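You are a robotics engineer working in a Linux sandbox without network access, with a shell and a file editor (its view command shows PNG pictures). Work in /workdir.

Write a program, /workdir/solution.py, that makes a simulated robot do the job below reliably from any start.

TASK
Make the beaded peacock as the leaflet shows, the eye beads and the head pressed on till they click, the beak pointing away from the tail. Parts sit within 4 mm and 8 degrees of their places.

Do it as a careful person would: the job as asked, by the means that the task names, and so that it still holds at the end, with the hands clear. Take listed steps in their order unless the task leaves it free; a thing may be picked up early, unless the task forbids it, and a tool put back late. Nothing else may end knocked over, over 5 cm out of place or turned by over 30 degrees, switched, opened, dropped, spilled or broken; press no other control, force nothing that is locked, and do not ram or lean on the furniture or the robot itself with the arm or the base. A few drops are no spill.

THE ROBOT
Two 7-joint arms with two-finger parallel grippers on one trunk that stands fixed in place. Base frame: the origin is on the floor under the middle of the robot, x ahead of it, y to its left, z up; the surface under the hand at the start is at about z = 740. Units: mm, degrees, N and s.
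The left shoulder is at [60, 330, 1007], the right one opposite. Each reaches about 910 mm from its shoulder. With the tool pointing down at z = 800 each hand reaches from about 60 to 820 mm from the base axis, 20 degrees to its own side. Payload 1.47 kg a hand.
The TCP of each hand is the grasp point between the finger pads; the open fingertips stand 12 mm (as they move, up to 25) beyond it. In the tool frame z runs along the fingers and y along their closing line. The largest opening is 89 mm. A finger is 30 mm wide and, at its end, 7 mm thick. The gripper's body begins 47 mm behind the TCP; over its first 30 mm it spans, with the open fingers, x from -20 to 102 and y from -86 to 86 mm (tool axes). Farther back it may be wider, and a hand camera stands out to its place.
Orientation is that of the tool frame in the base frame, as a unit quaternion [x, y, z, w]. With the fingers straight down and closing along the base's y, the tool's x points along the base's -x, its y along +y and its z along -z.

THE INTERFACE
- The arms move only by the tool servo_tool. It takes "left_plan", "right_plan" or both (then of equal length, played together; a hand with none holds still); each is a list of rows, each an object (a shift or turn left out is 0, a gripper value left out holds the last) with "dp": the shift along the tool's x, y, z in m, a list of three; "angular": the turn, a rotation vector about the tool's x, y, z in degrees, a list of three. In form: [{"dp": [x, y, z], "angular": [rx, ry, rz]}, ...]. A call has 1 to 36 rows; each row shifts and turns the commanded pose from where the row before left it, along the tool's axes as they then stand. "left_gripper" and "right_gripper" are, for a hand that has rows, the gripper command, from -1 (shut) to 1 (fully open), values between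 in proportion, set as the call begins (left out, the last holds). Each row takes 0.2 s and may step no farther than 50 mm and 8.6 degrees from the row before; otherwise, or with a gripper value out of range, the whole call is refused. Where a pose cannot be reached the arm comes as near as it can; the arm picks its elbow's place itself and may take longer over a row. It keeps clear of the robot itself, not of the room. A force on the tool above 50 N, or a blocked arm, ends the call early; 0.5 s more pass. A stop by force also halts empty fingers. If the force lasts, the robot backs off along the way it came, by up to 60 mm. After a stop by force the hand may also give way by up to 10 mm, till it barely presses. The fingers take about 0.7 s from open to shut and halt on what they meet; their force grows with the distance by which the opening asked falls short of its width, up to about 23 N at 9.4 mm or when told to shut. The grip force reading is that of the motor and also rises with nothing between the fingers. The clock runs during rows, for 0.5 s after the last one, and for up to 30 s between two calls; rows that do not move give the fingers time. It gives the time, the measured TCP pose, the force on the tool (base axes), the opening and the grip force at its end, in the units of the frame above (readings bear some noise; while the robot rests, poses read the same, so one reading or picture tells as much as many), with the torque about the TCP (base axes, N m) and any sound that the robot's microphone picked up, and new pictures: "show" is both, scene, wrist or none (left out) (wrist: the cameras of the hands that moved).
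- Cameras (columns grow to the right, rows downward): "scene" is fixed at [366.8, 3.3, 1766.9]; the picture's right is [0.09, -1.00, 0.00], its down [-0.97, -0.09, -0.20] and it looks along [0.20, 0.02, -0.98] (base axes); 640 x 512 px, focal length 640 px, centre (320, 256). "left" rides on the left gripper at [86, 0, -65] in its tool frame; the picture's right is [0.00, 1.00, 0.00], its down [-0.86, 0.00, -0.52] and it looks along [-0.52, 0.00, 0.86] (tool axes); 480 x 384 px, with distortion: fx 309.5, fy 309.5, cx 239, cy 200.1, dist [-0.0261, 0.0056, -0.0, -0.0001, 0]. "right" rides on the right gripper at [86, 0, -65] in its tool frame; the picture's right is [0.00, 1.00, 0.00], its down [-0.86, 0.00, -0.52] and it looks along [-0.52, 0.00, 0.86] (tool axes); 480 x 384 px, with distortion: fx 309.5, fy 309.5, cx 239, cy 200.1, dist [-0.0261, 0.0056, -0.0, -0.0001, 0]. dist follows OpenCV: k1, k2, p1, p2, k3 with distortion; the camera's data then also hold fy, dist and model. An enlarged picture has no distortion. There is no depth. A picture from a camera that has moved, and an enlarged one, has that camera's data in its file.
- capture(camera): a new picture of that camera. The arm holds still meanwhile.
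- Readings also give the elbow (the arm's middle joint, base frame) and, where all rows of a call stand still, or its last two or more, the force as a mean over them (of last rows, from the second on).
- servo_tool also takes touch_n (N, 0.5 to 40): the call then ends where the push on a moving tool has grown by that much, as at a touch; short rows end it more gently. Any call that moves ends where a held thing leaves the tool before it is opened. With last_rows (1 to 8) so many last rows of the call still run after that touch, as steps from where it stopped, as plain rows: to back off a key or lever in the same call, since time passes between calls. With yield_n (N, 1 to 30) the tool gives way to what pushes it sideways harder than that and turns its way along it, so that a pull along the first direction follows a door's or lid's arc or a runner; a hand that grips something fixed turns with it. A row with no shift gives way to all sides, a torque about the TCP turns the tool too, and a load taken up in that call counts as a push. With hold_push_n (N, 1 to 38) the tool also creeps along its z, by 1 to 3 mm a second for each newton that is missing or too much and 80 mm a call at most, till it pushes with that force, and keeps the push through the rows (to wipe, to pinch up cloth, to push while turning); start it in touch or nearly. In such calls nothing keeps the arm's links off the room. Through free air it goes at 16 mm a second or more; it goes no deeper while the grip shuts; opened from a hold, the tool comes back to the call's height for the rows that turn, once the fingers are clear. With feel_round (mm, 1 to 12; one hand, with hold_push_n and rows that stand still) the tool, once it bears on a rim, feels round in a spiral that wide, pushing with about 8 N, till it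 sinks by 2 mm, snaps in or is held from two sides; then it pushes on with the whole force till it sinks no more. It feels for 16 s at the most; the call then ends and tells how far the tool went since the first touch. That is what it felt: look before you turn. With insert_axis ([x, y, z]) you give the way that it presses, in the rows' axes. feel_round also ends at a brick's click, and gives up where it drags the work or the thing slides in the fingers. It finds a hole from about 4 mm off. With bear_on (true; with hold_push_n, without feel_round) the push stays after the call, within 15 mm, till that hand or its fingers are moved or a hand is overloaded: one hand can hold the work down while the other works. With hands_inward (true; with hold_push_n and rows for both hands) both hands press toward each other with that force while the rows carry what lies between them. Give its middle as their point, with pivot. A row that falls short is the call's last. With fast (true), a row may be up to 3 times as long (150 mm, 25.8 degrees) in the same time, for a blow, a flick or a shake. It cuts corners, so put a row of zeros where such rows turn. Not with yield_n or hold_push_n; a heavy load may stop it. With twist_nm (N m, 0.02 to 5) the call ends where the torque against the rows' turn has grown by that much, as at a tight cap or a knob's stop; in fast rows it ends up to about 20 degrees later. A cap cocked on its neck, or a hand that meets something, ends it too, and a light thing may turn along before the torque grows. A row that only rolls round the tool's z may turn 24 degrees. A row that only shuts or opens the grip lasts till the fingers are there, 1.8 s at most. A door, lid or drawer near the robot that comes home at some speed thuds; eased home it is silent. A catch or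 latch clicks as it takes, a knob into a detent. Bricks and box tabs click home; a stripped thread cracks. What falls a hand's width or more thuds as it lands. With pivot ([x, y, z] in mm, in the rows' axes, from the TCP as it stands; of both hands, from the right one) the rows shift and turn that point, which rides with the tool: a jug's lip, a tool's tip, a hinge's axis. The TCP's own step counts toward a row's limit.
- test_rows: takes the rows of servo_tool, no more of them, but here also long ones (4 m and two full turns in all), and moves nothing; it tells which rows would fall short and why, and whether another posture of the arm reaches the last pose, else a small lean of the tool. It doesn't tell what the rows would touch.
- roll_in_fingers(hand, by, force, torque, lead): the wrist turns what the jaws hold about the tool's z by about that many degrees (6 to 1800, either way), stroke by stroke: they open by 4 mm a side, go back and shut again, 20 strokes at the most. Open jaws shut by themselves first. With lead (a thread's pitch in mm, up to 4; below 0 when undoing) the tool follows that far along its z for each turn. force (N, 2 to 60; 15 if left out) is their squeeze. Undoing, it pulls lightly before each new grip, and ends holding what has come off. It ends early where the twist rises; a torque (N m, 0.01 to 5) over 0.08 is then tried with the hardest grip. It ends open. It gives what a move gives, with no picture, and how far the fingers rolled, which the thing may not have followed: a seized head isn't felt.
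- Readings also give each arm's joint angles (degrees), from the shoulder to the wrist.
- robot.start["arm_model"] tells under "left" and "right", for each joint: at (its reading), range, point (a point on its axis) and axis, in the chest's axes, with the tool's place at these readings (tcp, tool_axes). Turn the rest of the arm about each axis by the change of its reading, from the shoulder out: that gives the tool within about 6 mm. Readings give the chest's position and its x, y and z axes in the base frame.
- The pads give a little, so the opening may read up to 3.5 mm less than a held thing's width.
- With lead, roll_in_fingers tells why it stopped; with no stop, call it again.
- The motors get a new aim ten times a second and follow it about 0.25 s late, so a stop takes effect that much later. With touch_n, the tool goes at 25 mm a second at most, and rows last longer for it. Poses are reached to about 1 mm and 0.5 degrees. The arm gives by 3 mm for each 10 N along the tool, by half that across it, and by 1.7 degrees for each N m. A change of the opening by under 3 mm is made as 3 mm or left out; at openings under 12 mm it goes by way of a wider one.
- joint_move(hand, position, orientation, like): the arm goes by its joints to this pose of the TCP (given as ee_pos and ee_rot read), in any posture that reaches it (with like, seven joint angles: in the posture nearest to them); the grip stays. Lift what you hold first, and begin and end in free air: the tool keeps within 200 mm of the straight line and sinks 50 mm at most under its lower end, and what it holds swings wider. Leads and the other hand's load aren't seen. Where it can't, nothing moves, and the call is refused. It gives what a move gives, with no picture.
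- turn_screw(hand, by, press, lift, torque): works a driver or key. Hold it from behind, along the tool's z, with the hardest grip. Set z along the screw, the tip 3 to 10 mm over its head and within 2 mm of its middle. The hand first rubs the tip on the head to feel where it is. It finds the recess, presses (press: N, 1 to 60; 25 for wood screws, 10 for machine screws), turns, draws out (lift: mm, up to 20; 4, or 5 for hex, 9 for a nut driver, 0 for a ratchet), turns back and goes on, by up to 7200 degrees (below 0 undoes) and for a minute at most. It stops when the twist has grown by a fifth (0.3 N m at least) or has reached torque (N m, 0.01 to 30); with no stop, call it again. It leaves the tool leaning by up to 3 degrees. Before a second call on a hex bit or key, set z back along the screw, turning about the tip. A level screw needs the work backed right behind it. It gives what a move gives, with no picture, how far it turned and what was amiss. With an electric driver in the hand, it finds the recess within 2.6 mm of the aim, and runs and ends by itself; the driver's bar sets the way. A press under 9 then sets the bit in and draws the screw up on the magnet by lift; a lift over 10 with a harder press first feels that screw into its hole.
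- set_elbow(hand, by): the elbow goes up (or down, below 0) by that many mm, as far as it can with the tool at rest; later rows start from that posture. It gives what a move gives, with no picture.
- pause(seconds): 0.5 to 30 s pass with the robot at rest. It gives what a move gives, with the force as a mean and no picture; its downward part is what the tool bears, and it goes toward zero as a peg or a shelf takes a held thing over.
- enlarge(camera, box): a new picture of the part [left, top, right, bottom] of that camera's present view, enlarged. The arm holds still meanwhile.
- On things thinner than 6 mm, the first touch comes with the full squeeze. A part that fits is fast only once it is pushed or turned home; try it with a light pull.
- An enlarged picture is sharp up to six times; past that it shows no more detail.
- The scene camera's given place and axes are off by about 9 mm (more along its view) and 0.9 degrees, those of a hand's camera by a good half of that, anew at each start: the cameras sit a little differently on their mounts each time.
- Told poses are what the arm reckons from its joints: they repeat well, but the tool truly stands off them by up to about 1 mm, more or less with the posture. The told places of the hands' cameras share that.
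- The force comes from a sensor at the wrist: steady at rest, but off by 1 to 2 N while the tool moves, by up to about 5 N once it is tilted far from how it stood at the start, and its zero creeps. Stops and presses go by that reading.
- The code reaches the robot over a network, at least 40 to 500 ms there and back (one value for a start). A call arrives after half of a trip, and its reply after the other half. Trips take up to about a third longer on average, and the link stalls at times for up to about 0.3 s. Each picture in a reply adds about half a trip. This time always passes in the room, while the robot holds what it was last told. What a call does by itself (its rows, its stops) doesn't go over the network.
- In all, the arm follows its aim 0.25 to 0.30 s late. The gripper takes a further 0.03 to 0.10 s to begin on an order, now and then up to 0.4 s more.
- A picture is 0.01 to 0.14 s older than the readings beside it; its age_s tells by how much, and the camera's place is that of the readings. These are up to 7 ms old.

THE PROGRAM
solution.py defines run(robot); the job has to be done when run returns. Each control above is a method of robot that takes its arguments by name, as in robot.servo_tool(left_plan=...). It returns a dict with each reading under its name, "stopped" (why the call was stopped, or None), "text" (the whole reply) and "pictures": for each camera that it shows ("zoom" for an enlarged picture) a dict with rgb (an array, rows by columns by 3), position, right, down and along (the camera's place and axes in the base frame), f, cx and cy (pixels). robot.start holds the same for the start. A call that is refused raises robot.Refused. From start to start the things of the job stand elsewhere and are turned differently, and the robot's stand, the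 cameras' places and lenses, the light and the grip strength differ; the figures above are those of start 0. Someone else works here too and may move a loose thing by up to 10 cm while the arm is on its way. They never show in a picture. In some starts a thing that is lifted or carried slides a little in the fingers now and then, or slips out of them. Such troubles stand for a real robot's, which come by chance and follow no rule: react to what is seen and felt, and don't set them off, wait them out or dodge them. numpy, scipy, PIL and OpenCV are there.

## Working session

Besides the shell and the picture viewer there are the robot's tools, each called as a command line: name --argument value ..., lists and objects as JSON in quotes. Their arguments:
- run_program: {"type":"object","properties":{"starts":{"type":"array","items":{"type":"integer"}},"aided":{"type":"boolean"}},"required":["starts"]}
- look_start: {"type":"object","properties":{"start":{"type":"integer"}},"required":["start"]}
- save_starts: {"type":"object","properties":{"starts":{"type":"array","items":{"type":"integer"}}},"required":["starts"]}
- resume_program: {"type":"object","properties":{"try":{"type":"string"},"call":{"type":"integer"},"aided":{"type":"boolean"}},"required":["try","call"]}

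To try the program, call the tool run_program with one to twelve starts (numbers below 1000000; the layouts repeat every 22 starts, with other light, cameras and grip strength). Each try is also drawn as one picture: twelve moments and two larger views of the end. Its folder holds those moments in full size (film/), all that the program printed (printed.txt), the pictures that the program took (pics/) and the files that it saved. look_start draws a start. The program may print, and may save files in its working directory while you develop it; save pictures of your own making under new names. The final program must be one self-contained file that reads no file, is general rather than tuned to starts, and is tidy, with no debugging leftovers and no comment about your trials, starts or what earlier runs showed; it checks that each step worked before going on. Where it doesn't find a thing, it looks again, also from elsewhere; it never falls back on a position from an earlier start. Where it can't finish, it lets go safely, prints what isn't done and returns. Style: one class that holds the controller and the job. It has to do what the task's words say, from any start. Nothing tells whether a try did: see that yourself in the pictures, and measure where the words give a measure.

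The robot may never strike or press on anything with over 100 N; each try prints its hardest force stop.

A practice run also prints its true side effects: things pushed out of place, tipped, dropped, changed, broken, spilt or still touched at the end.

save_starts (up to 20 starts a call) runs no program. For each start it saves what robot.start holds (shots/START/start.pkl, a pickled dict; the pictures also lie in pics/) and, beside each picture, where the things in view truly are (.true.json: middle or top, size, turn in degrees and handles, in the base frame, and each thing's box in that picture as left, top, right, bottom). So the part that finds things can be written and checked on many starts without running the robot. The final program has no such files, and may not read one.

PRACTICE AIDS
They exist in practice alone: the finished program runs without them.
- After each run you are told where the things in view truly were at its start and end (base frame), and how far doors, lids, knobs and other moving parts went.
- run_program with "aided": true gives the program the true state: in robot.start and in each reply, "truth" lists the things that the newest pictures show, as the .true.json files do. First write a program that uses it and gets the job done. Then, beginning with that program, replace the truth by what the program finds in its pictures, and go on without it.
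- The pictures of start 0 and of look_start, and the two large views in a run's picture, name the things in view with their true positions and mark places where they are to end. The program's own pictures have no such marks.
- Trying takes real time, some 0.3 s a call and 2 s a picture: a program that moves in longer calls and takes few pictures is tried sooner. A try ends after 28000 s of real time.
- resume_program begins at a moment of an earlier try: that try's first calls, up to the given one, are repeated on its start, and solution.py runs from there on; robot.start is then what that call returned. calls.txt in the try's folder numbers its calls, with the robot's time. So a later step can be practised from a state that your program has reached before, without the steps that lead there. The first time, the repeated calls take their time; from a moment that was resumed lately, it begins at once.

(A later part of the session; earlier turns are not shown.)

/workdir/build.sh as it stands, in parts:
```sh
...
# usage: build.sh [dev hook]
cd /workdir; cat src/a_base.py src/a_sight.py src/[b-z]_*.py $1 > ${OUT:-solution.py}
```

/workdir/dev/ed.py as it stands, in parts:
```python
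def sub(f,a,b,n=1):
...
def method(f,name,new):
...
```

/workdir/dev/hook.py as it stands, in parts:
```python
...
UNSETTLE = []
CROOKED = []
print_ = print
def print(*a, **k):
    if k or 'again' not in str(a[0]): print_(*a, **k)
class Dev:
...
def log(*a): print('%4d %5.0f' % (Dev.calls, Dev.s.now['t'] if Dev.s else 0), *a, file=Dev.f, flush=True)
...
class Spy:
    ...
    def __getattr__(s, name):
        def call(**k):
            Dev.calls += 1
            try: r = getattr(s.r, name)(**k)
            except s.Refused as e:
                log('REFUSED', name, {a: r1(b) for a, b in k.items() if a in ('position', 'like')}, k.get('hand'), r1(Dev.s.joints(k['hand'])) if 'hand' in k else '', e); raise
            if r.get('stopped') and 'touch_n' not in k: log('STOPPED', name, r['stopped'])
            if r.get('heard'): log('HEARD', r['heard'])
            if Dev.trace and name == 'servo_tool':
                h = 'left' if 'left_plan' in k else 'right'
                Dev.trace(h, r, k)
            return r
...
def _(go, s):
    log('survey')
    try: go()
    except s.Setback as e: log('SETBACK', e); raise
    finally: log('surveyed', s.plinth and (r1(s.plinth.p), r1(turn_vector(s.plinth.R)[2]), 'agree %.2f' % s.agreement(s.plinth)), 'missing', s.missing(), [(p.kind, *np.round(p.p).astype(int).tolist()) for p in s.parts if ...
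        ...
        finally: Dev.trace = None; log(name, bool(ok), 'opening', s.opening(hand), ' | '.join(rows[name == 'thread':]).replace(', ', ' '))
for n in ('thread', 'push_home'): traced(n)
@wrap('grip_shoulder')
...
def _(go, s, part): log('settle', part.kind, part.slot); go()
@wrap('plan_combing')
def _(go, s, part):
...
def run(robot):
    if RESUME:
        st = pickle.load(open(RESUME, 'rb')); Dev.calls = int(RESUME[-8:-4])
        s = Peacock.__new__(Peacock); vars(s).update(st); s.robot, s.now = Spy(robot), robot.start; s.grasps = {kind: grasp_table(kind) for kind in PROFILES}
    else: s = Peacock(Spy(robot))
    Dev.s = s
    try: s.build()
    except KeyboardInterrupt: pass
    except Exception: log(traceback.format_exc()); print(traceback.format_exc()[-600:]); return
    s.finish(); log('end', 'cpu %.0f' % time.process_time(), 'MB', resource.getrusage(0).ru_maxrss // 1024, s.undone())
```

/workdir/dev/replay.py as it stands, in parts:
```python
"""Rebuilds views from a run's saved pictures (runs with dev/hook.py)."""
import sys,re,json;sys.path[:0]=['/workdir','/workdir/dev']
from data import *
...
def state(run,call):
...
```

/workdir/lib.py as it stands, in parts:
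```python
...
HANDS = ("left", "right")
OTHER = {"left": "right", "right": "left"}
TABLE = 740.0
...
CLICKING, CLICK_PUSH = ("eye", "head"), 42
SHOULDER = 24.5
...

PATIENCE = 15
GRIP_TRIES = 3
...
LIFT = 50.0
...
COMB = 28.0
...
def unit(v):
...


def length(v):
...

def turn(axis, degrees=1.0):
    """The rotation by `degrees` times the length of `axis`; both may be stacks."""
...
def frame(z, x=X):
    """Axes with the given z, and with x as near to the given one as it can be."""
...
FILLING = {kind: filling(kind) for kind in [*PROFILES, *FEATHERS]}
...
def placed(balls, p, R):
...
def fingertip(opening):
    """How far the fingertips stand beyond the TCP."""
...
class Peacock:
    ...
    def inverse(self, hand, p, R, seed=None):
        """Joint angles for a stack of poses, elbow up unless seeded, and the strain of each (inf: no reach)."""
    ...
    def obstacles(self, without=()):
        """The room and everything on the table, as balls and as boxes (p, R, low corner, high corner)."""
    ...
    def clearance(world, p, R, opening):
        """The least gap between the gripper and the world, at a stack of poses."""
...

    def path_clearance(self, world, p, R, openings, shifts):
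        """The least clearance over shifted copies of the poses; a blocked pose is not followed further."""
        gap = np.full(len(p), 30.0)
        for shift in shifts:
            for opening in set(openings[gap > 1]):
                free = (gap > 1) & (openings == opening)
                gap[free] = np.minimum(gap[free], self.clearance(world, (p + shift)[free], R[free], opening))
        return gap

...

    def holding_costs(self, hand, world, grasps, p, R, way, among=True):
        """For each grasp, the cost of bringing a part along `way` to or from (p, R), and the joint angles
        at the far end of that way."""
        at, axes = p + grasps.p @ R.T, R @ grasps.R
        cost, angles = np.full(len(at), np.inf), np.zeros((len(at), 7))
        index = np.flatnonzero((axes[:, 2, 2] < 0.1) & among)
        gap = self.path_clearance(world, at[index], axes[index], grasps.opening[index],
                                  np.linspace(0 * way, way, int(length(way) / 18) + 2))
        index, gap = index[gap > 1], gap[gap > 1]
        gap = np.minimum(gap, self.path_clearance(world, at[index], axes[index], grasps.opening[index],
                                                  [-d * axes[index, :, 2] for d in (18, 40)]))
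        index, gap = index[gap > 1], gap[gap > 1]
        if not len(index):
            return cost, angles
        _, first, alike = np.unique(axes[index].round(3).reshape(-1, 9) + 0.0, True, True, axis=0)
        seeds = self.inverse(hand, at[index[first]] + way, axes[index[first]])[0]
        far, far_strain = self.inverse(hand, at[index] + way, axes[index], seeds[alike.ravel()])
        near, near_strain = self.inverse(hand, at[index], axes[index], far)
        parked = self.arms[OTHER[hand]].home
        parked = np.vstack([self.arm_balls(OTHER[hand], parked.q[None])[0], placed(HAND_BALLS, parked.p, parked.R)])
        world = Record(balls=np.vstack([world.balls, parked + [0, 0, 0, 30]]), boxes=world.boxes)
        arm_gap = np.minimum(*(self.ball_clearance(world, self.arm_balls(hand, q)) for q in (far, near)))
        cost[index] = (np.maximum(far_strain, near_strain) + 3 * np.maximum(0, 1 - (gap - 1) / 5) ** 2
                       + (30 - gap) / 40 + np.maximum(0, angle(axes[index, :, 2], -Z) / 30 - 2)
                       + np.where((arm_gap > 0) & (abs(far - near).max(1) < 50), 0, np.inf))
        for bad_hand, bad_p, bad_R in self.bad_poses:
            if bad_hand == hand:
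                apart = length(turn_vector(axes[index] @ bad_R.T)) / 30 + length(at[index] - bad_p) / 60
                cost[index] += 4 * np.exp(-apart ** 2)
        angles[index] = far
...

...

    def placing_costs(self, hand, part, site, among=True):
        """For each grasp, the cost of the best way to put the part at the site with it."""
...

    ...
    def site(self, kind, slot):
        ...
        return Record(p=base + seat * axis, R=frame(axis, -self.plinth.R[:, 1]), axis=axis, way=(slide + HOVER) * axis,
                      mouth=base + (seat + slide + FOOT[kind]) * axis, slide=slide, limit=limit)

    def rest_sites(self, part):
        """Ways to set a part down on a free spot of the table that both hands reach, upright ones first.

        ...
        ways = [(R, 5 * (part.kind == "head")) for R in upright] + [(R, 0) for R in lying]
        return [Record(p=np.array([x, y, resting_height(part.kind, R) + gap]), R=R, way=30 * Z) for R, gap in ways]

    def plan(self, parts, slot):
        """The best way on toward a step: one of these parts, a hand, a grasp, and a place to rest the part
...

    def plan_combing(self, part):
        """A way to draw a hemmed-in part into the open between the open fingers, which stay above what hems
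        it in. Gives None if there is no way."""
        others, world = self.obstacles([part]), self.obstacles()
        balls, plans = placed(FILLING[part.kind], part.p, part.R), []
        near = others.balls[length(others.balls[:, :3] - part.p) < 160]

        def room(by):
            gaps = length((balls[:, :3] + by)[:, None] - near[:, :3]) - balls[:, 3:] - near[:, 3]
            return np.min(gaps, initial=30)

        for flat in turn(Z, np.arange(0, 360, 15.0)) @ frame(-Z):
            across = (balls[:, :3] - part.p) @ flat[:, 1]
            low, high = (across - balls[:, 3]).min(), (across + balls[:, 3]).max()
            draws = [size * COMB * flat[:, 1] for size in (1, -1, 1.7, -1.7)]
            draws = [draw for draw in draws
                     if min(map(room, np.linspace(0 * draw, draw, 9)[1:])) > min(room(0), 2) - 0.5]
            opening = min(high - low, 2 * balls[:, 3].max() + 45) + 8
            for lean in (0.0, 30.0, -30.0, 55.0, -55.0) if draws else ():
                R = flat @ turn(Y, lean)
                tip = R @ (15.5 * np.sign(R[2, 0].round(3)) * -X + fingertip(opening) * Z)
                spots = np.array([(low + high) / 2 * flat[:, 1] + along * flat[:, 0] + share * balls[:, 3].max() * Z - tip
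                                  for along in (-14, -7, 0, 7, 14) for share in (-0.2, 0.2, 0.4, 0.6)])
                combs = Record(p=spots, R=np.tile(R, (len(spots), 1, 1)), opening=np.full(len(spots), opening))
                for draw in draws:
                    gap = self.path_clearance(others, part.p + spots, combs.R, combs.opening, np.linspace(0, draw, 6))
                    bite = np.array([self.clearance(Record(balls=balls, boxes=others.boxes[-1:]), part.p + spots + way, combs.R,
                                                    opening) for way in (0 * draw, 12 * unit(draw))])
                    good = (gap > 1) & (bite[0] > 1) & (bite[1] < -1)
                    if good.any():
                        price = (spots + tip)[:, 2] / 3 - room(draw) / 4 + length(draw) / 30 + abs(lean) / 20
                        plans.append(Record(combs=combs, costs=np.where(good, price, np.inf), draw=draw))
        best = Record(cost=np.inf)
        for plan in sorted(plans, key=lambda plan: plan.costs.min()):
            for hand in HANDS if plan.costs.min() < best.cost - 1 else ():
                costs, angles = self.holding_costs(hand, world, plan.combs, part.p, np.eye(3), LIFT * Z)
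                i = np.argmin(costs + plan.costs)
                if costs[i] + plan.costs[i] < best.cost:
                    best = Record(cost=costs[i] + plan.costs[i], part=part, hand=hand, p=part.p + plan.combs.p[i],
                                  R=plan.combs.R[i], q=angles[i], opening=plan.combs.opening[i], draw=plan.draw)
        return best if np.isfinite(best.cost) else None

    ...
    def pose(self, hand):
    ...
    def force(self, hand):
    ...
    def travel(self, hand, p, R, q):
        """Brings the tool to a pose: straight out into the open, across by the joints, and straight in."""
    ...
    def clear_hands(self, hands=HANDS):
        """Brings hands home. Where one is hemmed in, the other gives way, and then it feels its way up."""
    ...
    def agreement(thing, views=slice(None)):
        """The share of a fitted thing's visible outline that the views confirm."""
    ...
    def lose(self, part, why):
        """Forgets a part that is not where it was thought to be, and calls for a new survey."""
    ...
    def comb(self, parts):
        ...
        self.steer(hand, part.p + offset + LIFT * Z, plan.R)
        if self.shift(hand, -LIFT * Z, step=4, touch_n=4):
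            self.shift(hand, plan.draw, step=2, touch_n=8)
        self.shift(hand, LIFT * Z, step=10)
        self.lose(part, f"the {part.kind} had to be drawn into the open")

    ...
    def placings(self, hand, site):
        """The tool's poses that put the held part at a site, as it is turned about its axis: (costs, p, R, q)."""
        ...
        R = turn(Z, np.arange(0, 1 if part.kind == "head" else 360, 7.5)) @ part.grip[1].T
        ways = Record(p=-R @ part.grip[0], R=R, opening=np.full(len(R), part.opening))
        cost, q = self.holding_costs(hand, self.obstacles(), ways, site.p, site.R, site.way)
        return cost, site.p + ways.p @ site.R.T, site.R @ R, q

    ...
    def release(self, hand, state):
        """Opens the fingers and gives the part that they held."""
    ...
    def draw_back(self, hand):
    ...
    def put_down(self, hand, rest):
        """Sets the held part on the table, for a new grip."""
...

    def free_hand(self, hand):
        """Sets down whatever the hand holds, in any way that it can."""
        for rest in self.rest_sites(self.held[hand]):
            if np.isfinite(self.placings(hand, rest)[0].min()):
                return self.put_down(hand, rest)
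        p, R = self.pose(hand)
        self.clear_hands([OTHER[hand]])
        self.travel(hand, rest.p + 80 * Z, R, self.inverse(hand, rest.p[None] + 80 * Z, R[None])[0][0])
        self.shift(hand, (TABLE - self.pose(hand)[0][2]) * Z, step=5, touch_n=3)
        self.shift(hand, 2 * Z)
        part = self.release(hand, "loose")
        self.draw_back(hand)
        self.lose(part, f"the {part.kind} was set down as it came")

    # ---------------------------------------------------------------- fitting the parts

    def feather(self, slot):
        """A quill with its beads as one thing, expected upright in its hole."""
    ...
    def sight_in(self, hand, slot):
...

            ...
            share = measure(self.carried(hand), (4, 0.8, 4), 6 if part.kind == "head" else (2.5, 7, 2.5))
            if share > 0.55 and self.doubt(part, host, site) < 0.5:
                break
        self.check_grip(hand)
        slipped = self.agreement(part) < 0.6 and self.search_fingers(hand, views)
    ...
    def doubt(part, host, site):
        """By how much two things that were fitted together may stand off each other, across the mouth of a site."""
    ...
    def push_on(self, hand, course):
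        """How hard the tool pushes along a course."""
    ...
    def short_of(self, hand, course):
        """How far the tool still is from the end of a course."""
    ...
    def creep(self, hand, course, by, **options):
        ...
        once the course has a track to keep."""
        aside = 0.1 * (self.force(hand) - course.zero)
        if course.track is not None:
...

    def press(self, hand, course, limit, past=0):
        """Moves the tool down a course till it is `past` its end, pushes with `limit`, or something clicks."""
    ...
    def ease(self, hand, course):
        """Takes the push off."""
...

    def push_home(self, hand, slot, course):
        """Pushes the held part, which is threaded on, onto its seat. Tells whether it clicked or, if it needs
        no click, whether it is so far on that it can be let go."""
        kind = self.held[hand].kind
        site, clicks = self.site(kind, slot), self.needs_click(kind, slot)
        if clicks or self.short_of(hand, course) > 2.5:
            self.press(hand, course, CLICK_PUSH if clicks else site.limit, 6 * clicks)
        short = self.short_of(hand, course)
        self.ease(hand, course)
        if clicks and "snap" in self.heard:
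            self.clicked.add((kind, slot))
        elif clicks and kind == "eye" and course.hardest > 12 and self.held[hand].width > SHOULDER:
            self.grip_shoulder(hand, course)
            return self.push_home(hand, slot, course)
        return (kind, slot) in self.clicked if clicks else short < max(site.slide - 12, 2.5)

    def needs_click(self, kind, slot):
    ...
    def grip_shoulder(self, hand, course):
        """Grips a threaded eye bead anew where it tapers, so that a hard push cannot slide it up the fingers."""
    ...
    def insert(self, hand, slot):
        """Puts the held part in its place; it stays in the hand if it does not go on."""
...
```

View /workdir/v/a.jpg

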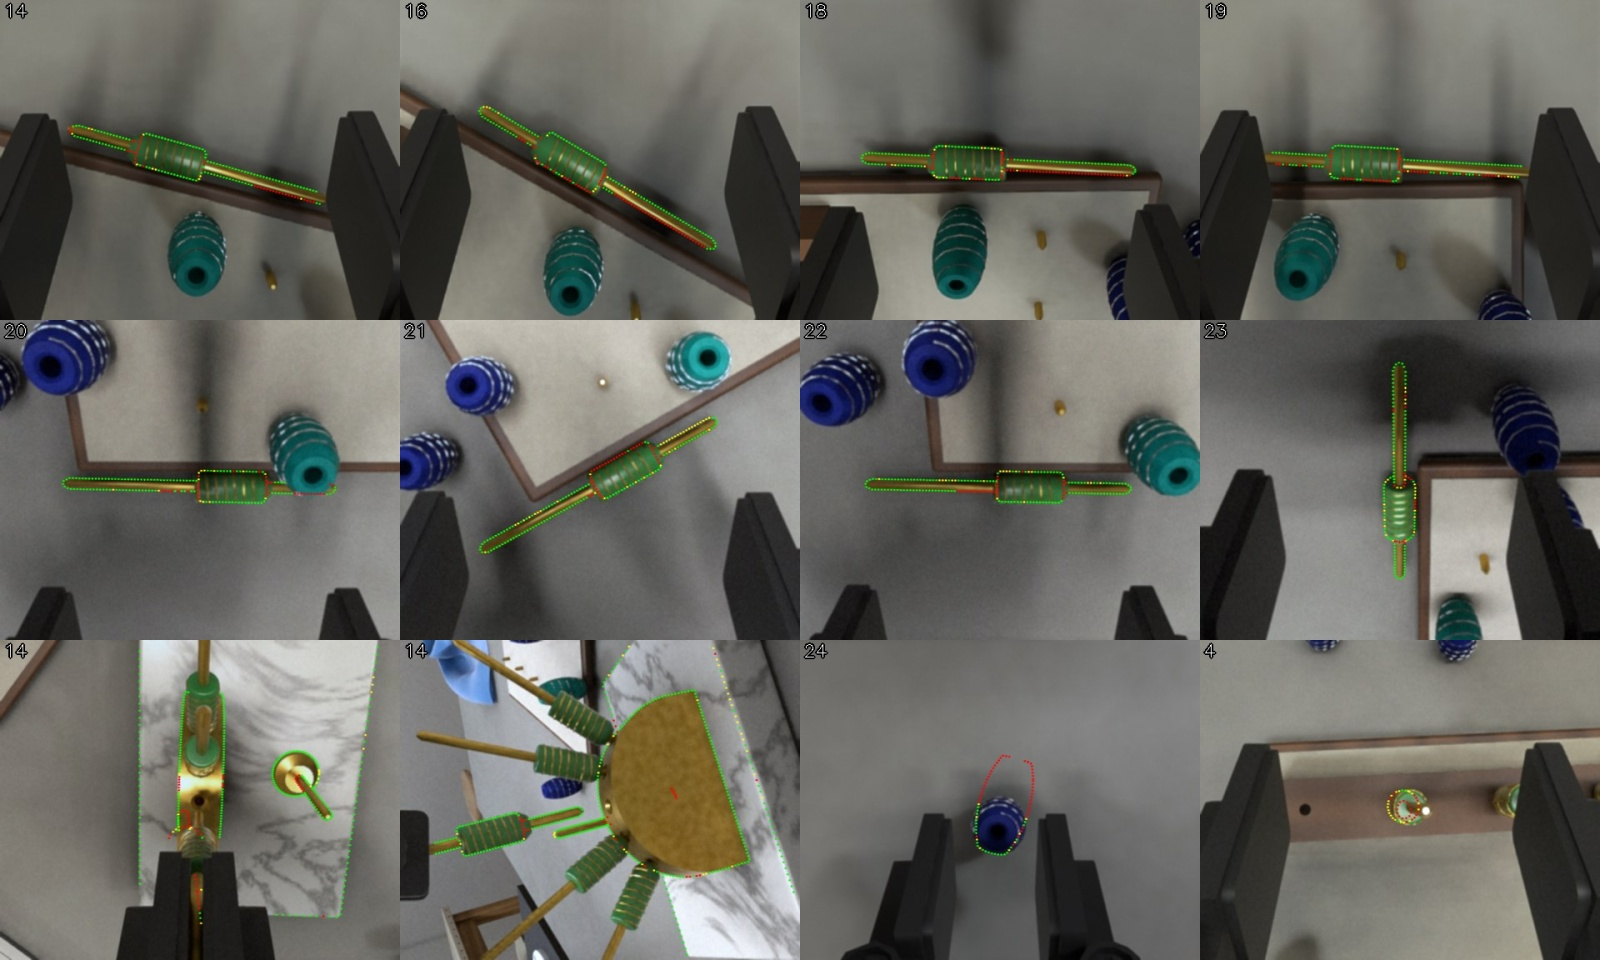

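```bash
cd /workdir && cp -r src src_022 && cat > /tmp/e.py <<'E'
import sys;sys.path.insert(0,'/workdir/dev')
from ed import *
a,c,d,g='src/a_base.py','src/c_arm.py','src/d_plan.py','src/g_job.py'
sub(a,'PATIENCE = 15','PATIENCE = 20')
method(c,'path_clearance','''
    def path_clearance(self, world, p, R, openings, shifts, margin=1):
        """The least clearance over shifted copies of the poses; one that has lost its margin is followed no further."""
        gap = np.full(len(p), 30.0)
        for shift in shifts:
            for opening in set(openings[gap > margin]):
                free = (gap > margin) & (openings == opening)
                gap[free] = np.minimum(gap[free], self.clearance(world, (p + shift)[free], R[free], opening))
        return gap
''')
sub(d,'''    def holding_costs(self, hand, world, grasps, p, R, way, among=True):''','''    def holding_costs(self, hand, world, grasps, p, R, way, among=True, margin=1):''')
sub(d,'''                                  np.linspace(0 * way, way, int(length(way) / 18) + 2))
        index, gap = index[gap > 1], gap[gap > 1]
''','''                                  np.linspace(0 * way, way, int(length(way) / 18) + 2), margin)
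        index, gap = index[gap > margin], gap[gap > margin]
''')
sub(d,'''                                                  [-d * axes[index, :, 2] for d in (18, 40)]))
        index, gap = index[gap > 1], gap[gap > 1]
''','''                                                  [-d * axes[index, :, 2] for d in (18, 40)], margin))
        index, gap = index[gap > margin], gap[gap > margin]
''')
sub(d,"np.where((arm_gap > 0) &","np.where((arm_gap > 2 * (margin - 1)) &")
method(d,'placing_costs','''
    def site_costs(self, hand, part, grasps, site, among=True, slack=0):
        """The holding costs at a site, where the fingers may need room while they are shut, too."""
        world = self.obstacles([part])
        if site.room:
            p, R = site.p + grasps.p @ site.R.T, site.R @ grasps.R
            among = among & (self.path_clearance(world, p, R, grasps.width.round(), [0]) > site.room - slack)
        return self.holding_costs(hand, world, grasps, site.p, site.R, site.way, among, 1 - slack)

    def placing_costs(self, hand, part, site, among=True):
        """For each grasp, the cost of the best way to put the part at the site with it."""
        grasps = self.grasps[part.kind]
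        best = np.full(grasps.family[-1] + 1, np.inf)
        np.minimum.at(best, grasps.family, self.site_costs(hand, part, grasps, site, among)[0])
        return best[grasps.family]
''')
sub(d,"slide=slide, limit=limit)","slide=slide, limit=limit, room=2.5)")
sub(d,"R=R, way=30 * Z) for R, gap in ways]","R=R, way=30 * Z, room=0)\n                for R, gap in ways]")
method(d,'plan_combing','''
    def plan_combing(self, part):
        """A way to draw a hemmed-in part into the open, or None."""
        others, world = self.obstacles([part]), self.obstacles()
        balls = placed(FILLING[part.kind], part.p, part.R)
        near = others.balls[length(others.balls[:, :3] - part.p) < 160]

        def gain(by):
            """The room that the part has after this move, or -inf if it would scrape anything on the way."""
            rooms = [np.min(length((balls[:, :3] + shift)[:, None] - near[:, :3]) - balls[:, 3:] - near[:, 3], initial=30)
                     for shift in np.linspace(0 * by, by, 9)]
            return rooms[-1] if min(rooms[1:]) > min(rooms[0], 2) - 0.5 else -np.inf

        best = Record(cost=np.inf)
        combs = [*self.raking_combs(part, balls, others, gain), *self.rolling_combs(part, balls, others, gain)]
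        for comb in sorted(combs, key=lambda comb: comb.costs.min()):
            for hand in HANDS if comb.costs.min() < best.cost - 1 else ():
                costs, angles = self.holding_costs(hand, world, comb, part.p, np.eye(3), LIFT * Z)
                i = np.argmin(costs + comb.costs)
                if costs[i] + comb.costs[i] < best.cost:
                    best = Record(cost=costs[i] + comb.costs[i], part=part, hand=hand, p=part.p + comb.p[i],
                                  R=comb.R[i], q=angles[i], opening=comb.opening[i], draw=comb.draw)
        return best if np.isfinite(best.cost) else None

    def raking_combs(self, part, balls, others, gain):
        """Ways to draw a part along between the open fingers, which stay above what hems it in."""
        itself, radius = Record(balls=balls, boxes=others.boxes[-1:]), balls[:, 3].max()
        for flat in turn(Z, np.arange(0, 360, 15.0)) @ frame(-Z):
            across = (balls[:, :3] - part.p) @ flat[:, 1]
            low, high = (across - balls[:, 3]).min(), (across + balls[:, 3]).max()
            opening = min(high - low, 2 * radius + 45) + 8
            tips = np.array([(low + high) / 2 * flat[:, 1] + along * flat[:, 0] + share * radius * Z
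                             for along in (-14, -7, 0, 7, 14) for share in (-0.2, 0.2, 0.4, 0.6)])
            for draw in np.outer((1, -1, 1.7, -1.7), COMB * flat[:, 1]):
                price = tips[:, 2] / 3 - gain(draw) / 4 + length(draw) / 30
                for lean in (0.0, 30.0, -30.0, 55.0, -55.0) if np.isfinite(price[0]) else ():
                    R = flat @ turn(Y, lean)
                    p = tips - R @ (-15.5 * np.sign(R[2, 0].round(3)), 0, fingertip(opening))
                    R, openings = np.tile(R, (len(p), 1, 1)), np.full(len(p), opening)
                    gap = self.path_clearance(others, part.p + p, R, openings, np.linspace(0, draw, 6))
                    before, after = (self.clearance(itself, part.p + p + d * unit(draw), R, opening) for d in (0, 12))
                    costs = np.where((gap > 1) & (before > 1) & (after < -1), price + abs(lean) / 20, np.inf)
                    yield Record(p=p, R=R, opening=openings, costs=costs, draw=draw)

    def rolling_combs(self, part, balls, others, gain):
        """Ways to roll a lying part along under the shut fingertips; it goes half as far as they do."""
        tops = balls[:, :3] + balls[:, 3:] * Z
        crown = tops[tops[:, 2] > tops[:, 2].max() - 0.5].mean(0) + (fingertip(0) + 2) * Z - part.p
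        lies = abs(part.R[2, 2]) < 0.5 and part.kind != "head"
        for way in np.outer((1, -1), unit(np.cross(Z, part.R[:, 2]))) if lies else ():
            for lead in (10, 0):
                p, R, draw = np.tile(crown - lead * way, (2, 1)), frame(-Z, [way, -way]), 2 * (lead + 11) * way
                gap = self.path_clearance(others, part.p + p, R, np.zeros(2), np.linspace(0, draw, 6))
                price = (0 if part.kind == "quill" else 6) - gain(draw / 2) / 4
                yield Record(p=p, R=R, opening=np.zeros(2), costs=np.where(gap > 3, price, np.inf), draw=draw)
''')
sub(g,'''        if self.shift(hand, -LIFT * Z, step=4, touch_n=4):
            self.shift(hand, plan.draw, step=2, touch_n=8)
''','''        if plan.opening and self.shift(hand, -LIFT * Z, step=4, touch_n=4):
            self.shift(hand, plan.draw, step=2, touch_n=8)
        elif not plan.opening and not self.shift(hand, -(LIFT + 8) * Z, step=2, touch_n=3):
            self.shift(hand, plan.draw, step=2, hold_push_n=5)
''')
sub(g,'''        ways = Record(p=-R @ part.grip[0], R=R, opening=np.full(len(R), part.opening))
        cost, q = self.holding_costs(hand, self.obstacles(), ways, site.p, site.R, site.way)
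''','''        ways = Record(p=-R @ part.grip[0], R=R, opening=np.full(len(R), part.opening), width=np.full(len(R), part.width))
        cost, q = self.site_costs(hand, part, ways, site, slack=2.5)
''')
method(g,'free_hand','''
    def free_hand(self, hand):
        """Sets down what the hand holds: in a way that it rests, or else as it comes, with the fingers down."""
        for rest in self.rest_sites(self.held[hand]):
            if np.isfinite(self.placings(hand, rest)[0].min()):
                return self.put_down(hand, rest)
        p, turns = rest.p * [1, 1, 0] + (TABLE + 120) * Z, turn(Z, np.arange(0, 360, 45.0)) @ frame(-Z)
        q, strain = self.inverse(hand, np.tile(p, (len(turns), 1)), turns)
        self.clear_hands([OTHER[hand]])
        self.travel(hand, p, turns[strain.argmin()], q[strain.argmin()])
        self.shift(hand, (TABLE - self.pose(hand)[0][2]) * Z, step=3, touch_n=3)
        self.shift(hand, 2 * Z)
        self.held[hand].opening = 65
        part = self.release(hand, "loose")
        self.draw_back(hand)
        self.lose(part, f"the {part.kind} was set down as it came")
''')
sub(g,'''            if share > 0.55 and self.doubt(part, host, site) < 0.5:
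                break
''','''            if self.plinth.shown[-1] > 60 and self.agreement(self.plinth, -1) < 0.25:
                self.lose(None, "the plinth is not where it was")
            if share > 0.55 and self.doubt(part, host, site) < 0.5 and (part.confirmed > 0.3 * part.shown - 3).all():
                break
''')
sub(g,"aside = 0.1 * (self.force(hand) - course.zero)","aside = 0.17 * (self.force(hand) - course.zero)")
method(g,'push_home','''
    def push_home(self, hand, slot, course):
        """Pushes the held part, which is threaded on, onto its seat. Tells whether it clicked or, if it needs
        no click, whether it bears on something and is so far on that it can be let go."""
        kind = self.held[hand].kind
        site, clicks = self.site(kind, slot), self.needs_click(kind, slot)
        self.press(hand, course, CLICK_PUSH if clicks else site.limit if self.short_of(hand, course) > 2.5 else 2.5, 6)
        rests = self.push_on(hand, course) > 2 and self.short_of(hand, course) < max(site.slide - 12, 2.5)
        self.ease(hand, course)
        if clicks and "snap" in self.heard:
            self.clicked.add((kind, slot))
        elif clicks and kind == "eye" and course.hardest > 12 and self.held[hand].width > SHOULDER:
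            self.grip_shoulder(hand, course)
            return self.push_home(hand, slot, course)
        return (kind, slot) in self.clicked if clicks else rests
''')
h='dev/hook.py'
sub(h,"CROOKED = []\n","CROOKED = []\nMOVED = []\nDUMP = []\n")
sub(h,"""    try: go()
    finally: log('sight', 'grip'""","""    if (part.kind, slot) in MOVED: MOVED.remove((part.kind, slot)); s.lose(None, 'forced move')
    if (part.kind, slot) in DUMP:
        DUMP.remove((part.kind, slot)); old = s.placings; s.placings = lambda *a: [np.array([np.inf])]
        try: s.free_hand(hand)
        finally: del s.placings
    try: go()
    finally: log('sight', 'grip'""")
sub(h,"            if r.get('stopped') and 'touch_n' not in k:","            if r.get('stopped') and ('touch_n' not in k or 'touch' not in r['stopped']):")
sub(h,"s.robot, s.now = Spy(robot), robot.start;","s.robot, s.now = Spy(robot), robot.start; s.aim = {h: s.pose(h) for h in HANDS};")
E
python /tmp/e.py && OUT=lib.py ./build.sh && cat > /tmp/a.py <<'E'
import sys;sys.path.insert(0,'/workdir/dev')
from replay import *
for run,c in (('022_start31',609),('022_start26',672),('022_start24',680),('022_start23',690)):
    s=state(run,c); part=[p for p in s.parts if p.kind=='head'][0]; t=time.time(); plan=s.plan([part],None); i=plan.grasp; g=s.grasps['head']
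    print(run,plan.hand,'cost %.1f'%plan.cost,plan.rest and plan.rest.R[2,2],'gp',g.p[i],'z',g.R[i][:,2].round(2).tolist(),'%.0fs'%(time.time()-t))
for run,c,k in (('022_start28',197,'quill'),('022_start28',430,'quill'),('022_start37',737,'eye'),('022_start40',557,'eye'),('021_start15',767,'eye')):
    s=state(run,c); part=[p for p in s.parts if p.kind==k and p.state=='loose'][0]; t=time.time(); p=s.plan_combing(part)
    print(run,p.hand,'cost %.1f'%p.cost,p.draw,p.p-part.p,p.opening,'%.0fs'%(time.time()-t))
E
python /tmp/a.py; ls runs/022_start28/state01*; grep -n '^19[4-8] ' runs/022_start28/calls.txt; grep -n REFUSED runs/022_start28/log.txt | cut -c1-40
```

```text
022_start31 right cost 10.4 None gp [ 9.7 16.8 -8. ] z [-0.5, -0.87, -0.0] 11s
022_start26 right cost 12.5 1.0 gp [12.  20.8 -1.7] z [-0.43, -0.75, -0.5] 13s
022_start24 right cost 12.9 1.0 gp [12.  20.8 -1.7] z [-0.43, -0.75, -0.5] 14s
022_start23 right cost 13.0 1.0 gp [12.  20.8 -1.7] z [-0.43, -0.75, -0.5] 11s
022_start28 left cost -0.6 [ -0.4 -22.    0. ] [12.  -0.2 33.6] 0.0 1s
022_start28 right cost -3.2 [ -0.4 -42.    0. ] [12.1  9.9 33.3] 0.0 1s
022_start37 right cost -3.3 [19.8 19.8  0. ] [-10.7   9.1  26.4] 45.68786986342643 2s
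022_start40 right cost -5.6 [33.7 33.7  0. ] [10.5 -9.3 21.9] 36.098059824553985 4s
021_start15 right cost -3.2 [23.8 41.2  0. ] [-12.5   6.3  26. ] 49.21193603180003 2s
runs/022_start28/state0105.pkl
runs/022_start28/state0133.pkl
runs/022_start28/state0162.pkl
runs/022_start28/state0197.pkl
194:194 359.4 s enlarge
195:195 361.6 s joint_move
196:196 361.7 s enlarge
197:197 383.1 s servo_tool
198:198 385.2 s joint_move
6:  54   109 REFUSED joint_move {'positi
```

```bash
cd /workdir && cat build.sh && wc -l src/*.py && cat dev/hook.py
```

```text
#!/bin/bash
# usage: build.sh [dev hook]
cd /workdir; cat src/a_base.py src/a_sight.py src/[b-z]_*.py $1 > ${OUT:-solution.py}
   279 src/a_base.py
   311 src/a_sight.py
    34 src/b_init.py
   133 src/c_arm.py
   204 src/d_plan.py
   200 src/e_move.py
   243 src/f_see.py
   617 src/g_job.py
  2021 total


import resource, pickle, time, traceback, os
np.set_printoptions(precision=1, suppress=True, linewidth=200)
cv2.setNumThreads(1)
RESUME = None
STOP_AT = None
SOFT = []
UNSETTLE = []
CROOKED = []
MOVED = []
DUMP = []
print_ = print
def print(*a, **k):
    if k or 'again' not in str(a[0]): print_(*a, **k)
class Dev:
    calls = 0; s = None; n = 0; truth = {}
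    f = open('log.txt', 'w')
def log(*a): print('%4d %5.0f' % (Dev.calls, Dev.s.now['t'] if Dev.s else 0), *a, file=Dev.f, flush=True)
def r1(x): return np.round(x, 1).tolist()
class Spy:
    def __init__(s, robot): s.r = robot; s.start = robot.start; s.Refused = robot.Refused
    def __getattr__(s, name):
        def call(**k):
            Dev.calls += 1
            try: r = getattr(s.r, name)(**k)
            except s.Refused as e:
                log('REFUSED', name, {a: r1(b) for a, b in k.items() if a in ('position', 'like')}, k.get('hand'), r1(Dev.s.joints(k['hand'])) if 'hand' in k else '', e); raise
            if r.get('stopped') and ('touch_n' not in k or 'touch' not in r['stopped']): log('STOPPED', name, r['stopped'])
            if r.get('heard'): log('HEARD', r['heard'])
            if Dev.trace and name == 'servo_tool':
                h = 'left' if 'left_plan' in k else 'right'
                Dev.trace(h, r, k)
            return r
        return call
Dev.trace = None
def overlay(s, v, things, centre, size=340):
    im = np.ascontiguousarray(np.clip(v.image * 130, 0, 255).astype(np.uint8)[..., ::-1])
    w = s.obstacles(things); w.balls = np.vstack([w.balls[w.balls[:, 3] > 1]] + [placed(FILLING[t.kind], t.p, t.R) for t in things if t.kind in FILLING]); w.boxes = [b for b in w.boxes if b[3][2] < 50] + v.blocks
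    for t in things:
        P, ways, off, noise, st = s.edges_of(v, t, w, 1.2)
        for a, o, n, q in zip(project(v, P)[0], off, noise, st):
            cv2.circle(im, tuple(np.round(a * 16).astype(int)), 10, (0, 255, 0) if q > 0 and abs(o) < 2.5 * n else (0, 255, 255) if q > 0 else (0, 0, 255), -1, cv2.LINE_AA, 4)
    return im
def dump(s, tag, views, things):
    Dev.n += 1
    ims = [cv2.resize(overlay(s, v, things, None), (480, 384), interpolation=cv2.INTER_AREA) for v in views[-4:]]
    if ims: cv2.imwrite('o%03d_%s.jpg' % (Dev.n, tag), np.hstack(ims), [1, 88]); return 'o%03d' % Dev.n
def wrap(name):
    def deco(f):
        old = getattr(Peacock, name)
        setattr(Peacock, name, lambda s, *a, **k: f(lambda: old(s, *a, **k), s, *a, **k))
    return deco
@wrap('fit')
def _(go, s, views, things, *a, **k): Dev.views, Dev.things = views, things; return go()
@wrap('survey')
def _(go, s):
    log('survey')
    try: go()
    except s.Setback as e: log('SETBACK', e); raise
    finally: log('surveyed', s.plinth and (r1(s.plinth.p), r1(turn_vector(s.plinth.R)[2]), 'agree %.2f' % s.agreement(s.plinth)), 'missing', s.missing(), [(p.kind, *np.round(p.p).astype(int).tolist()) for p in s.parts if p.state == 'loose'])
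@wrap('travel')
def _(go, s, hand, p, R, q):
    ok = go()
    if not ok: log('TRAVEL FAILED', hand, r1(p), 'at', r1(s.pose(hand)[0]), 'q', r1(s.joints(hand)), 'want', r1(q), s.now['stopped'])
    return ok
@wrap('bring_camera')
def _(go, s, hand, *a, **k):
    ok = go()
    if not ok: log('NO CAMERA PLACE', hand)
    return ok
@wrap('plan')
def _(go, s, parts, slot):
    t = time.process_time(); p = go(); kind = parts[0].kind
    if p:
        g = s.grasps[kind]; i = p.grasp
        log('== plan', kind, slot, p.hand, 'cost %.1f' % p.cost, r1(p.part.p), 'up %.2f' % p.part.R[2, 2], 'slant %.0f h %.0f w %.1f gc %.1f' % (angle(-g.R[i][:, 2], Z), g.height[i], g.width[i], g.cost[i]), p.rest and ('rest', r1(p.rest.p), 'up %.1f' % p.rest.R[2, 2]), 'cpu %.0f' % (time.process_time() - t))
    else: log('== no plan', kind, slot)
    return p
@wrap('check_part')
def _(go, s, hand, part):
    p0 = part.p; n = Dev.n
    try: go()
    finally: log('check', part.kind, 'moved', r1(part.p - p0), 'agree %.2f of %d' % (s.agreement(part, -1), part.shown[-1]), dump(s, 'check', part.views[-1:], [part]))
@wrap('take')
def _(go, s, plan):
    go(); log('took', 'opening %.1f of %.1f' % (s.opening(plan.hand), plan.part.width), 'grip', s.now[plan.hand + '_gripper_force'])
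@wrap('sight_in')
def _(go, s, hand, slot):
    part = s.held[hand]; site = s.site(part.kind, slot); g0 = part.grip; pl = s.plinth.p
    if (part.kind, slot) in MOVED: MOVED.remove((part.kind, slot)); s.lose(None, 'forced move')
    if (part.kind, slot) in DUMP:
        DUMP.remove((part.kind, slot)); old = s.placings; s.placings = lambda *a: [np.array([np.inf])]
        try: s.free_hand(hand)
        finally: del s.placings
    try: go()
    finally: log('sight', 'grip', r1(part.grip[0] - g0[0]), r1(turn_vector(part.grip[1] @ g0[1].T)), 'mouth', r1(s.site(part.kind, slot).mouth - site.mouth), 'plinth', r1(s.plinth.p - pl), 'doubt %.2f' % s.doubt(*Dev.things[:2], site), [(t.confirmed.astype(int).tolist(), t.shown.tolist()) for t in Dev.things], dump(s, 'sight', Dev.views, Dev.things))
def traced(name):
    @wrap(name)
    def _(go, s, hand, site, course=None):
        global CLICK_PUSH
        if course: site = s.site(s.held[hand].kind, site)
        p = course.end if course else s.seated_tool(hand, site)[0]; z = course.zero if course else s.force(hand); rows = []
        Dev.trace = lambda h, r, k: rows.append('%s F%s' % (r1((np.array(r[h + '_ee_pos']) - p) @ site.R), r1((np.array(r[h + '_wrist_force']) - z) @ site.R)) + ('*' if r.get('heard') else ''))
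        CLICK_PUSH = 42
        if course and s.undone()[0] in SOFT and s.held[hand].width > SHOULDER: CLICK_PUSH = 6; course.hardest = 13
        ok = None
        try: ok = go(); return ok
        finally: Dev.trace = None; log(name, bool(ok), 'opening', s.opening(hand), ' | '.join(rows[name == 'thread':]).replace(', ', ' '))
for n in ('thread', 'push_home'): traced(n)
@wrap('grip_shoulder')
def _(go, s, hand, course):
    e = course.end; go(); log('shoulder rise %.0f' % length(course.end - e), 'width %.1f' % s.held[hand].width, 'opening', s.opening(hand), 'F', r1(s.force(hand) - course.zero), 'push %.1f' % s.push_on(hand, course))
@wrap('check_feathers')
def _(go, s, views):
    fit = s.fit; out = []
    def spy(v, things, *a, **k): fit(v, things, *a, **k); out.append('%.2f/%d' % (s.agreement(things[0]), things[0].shown.sum()))
    s.fit = spy
    try: go()
    finally: del s.fit
    if out: log('feathers', *out)
@wrap('search_fingers')
def _(go, s, hand, views):
    keep = Dev.views, Dev.things; t = go(); Dev.views, Dev.things = keep; part = s.held[hand]
    log('search_fingers %.2f against %.2f' % (s.agreement(t), s.agreement(part)), r1((t.p - part.p) @ s.pose(hand)[1]), 'TAKEN' * (s.agreement(t) > s.agreement(part) + 0.08).item()); return t
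@wrap('settle')
def _(go, s, part): log('settle', part.kind, part.slot); go()
@wrap('plan_combing')
def _(go, s, part):
    t = time.process_time(); p = go()
    log('comb plan', part.kind, r1(part.p), p and (p.hand, 'cost %.1f' % p.cost, 'draw', r1(p.draw), 'off', r1(p.p - part.p), 'lean %.0f' % angle(p.R[:, 2], -Z), 'open %.0f' % p.opening), 'cpu %.0f' % (time.process_time() - t)); return p
@wrap('search_seat')
def _(go, s, kind, slot):
    n = Dev.calls; go()
    if Dev.calls > n: log('search_seat', kind, slot, s.parts[-1].kind, s.parts[-1].state, '%.2f' % s.agreement(s.parts[-1]))
@wrap('inspect')
def _(go, s):
    log('inspect'); Dev.quiet = True
    try: go()
    finally: Dev.quiet = False; log('inspected', dump(s, 'inspect', Dev.views, [p for p in s.parts if p.state == 'set']))
Dev.quiet = False
@wrap('let_go')
def _(go, s, hand, slot):
    part = s.held[hand]; Dev.views = []
    try: go()
    finally:
        if part.state != 'held':
            site = s.site(part.kind, slot); log('confirm', r1((part.p - site.p) @ site.R), 'tilt %.1f' % angle(part.R[:, 2], site.R[:, 2]), 'roll %.0f' % angle(part.R[:, 0], site.R[:, 0]) * (part.kind == 'head'), part.confirmed.astype(int).tolist(), part.shown.tolist(), dump(s, 'confirm', Dev.views, [part]))
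    if (part.kind, slot) in UNSETTLE:
        UNSETTLE.remove((part.kind, slot)); s.lose(part, 'forced loss')
@wrap('sits_right')
def _(go, s, part):
    if (part.kind, part.slot) in CROOKED: CROOKED.remove((part.kind, part.slot)); return False
    return go()
@wrap('advance')
def _(go, s, kind, slot):
    if STOP_AT and kind == STOP_AT: raise KeyboardInterrupt
    if not any(s.held.values()) and s.up_to_date:
        st = {k: v for k, v in vars(s).items() if k not in ('robot', 'now', 'grasps')}
        st['parts'] = [Record(**{**vars(p), 'views': []}) for p in s.parts]
        pickle.dump(st, open('state%04d.pkl' % Dev.calls, 'wb'))
    try: go()
    except s.Setback as e: log('SETBACK', kind, slot, e); raise
def run(robot):
    if RESUME:
        st = pickle.load(open(RESUME, 'rb')); Dev.calls = int(RESUME[-8:-4])
        s = Peacock.__new__(Peacock); vars(s).update(st); s.robot, s.now = Spy(robot), robot.start; s.aim = {h: s.pose(h) for h in HANDS}; s.grasps = {kind: grasp_table(kind) for kind in PROFILES}
    else: s = Peacock(Spy(robot))
    Dev.s = s
    try: s.build()
    except KeyboardInterrupt: pass
    except Exception: log(traceback.format_exc()); print(traceback.format_exc()[-600:]); return
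    s.finish(); log('end', 'cpu %.0f' % time.process_time(), 'MB', resource.getrusage(0).ru_maxrss // 1024, s.undone())
```

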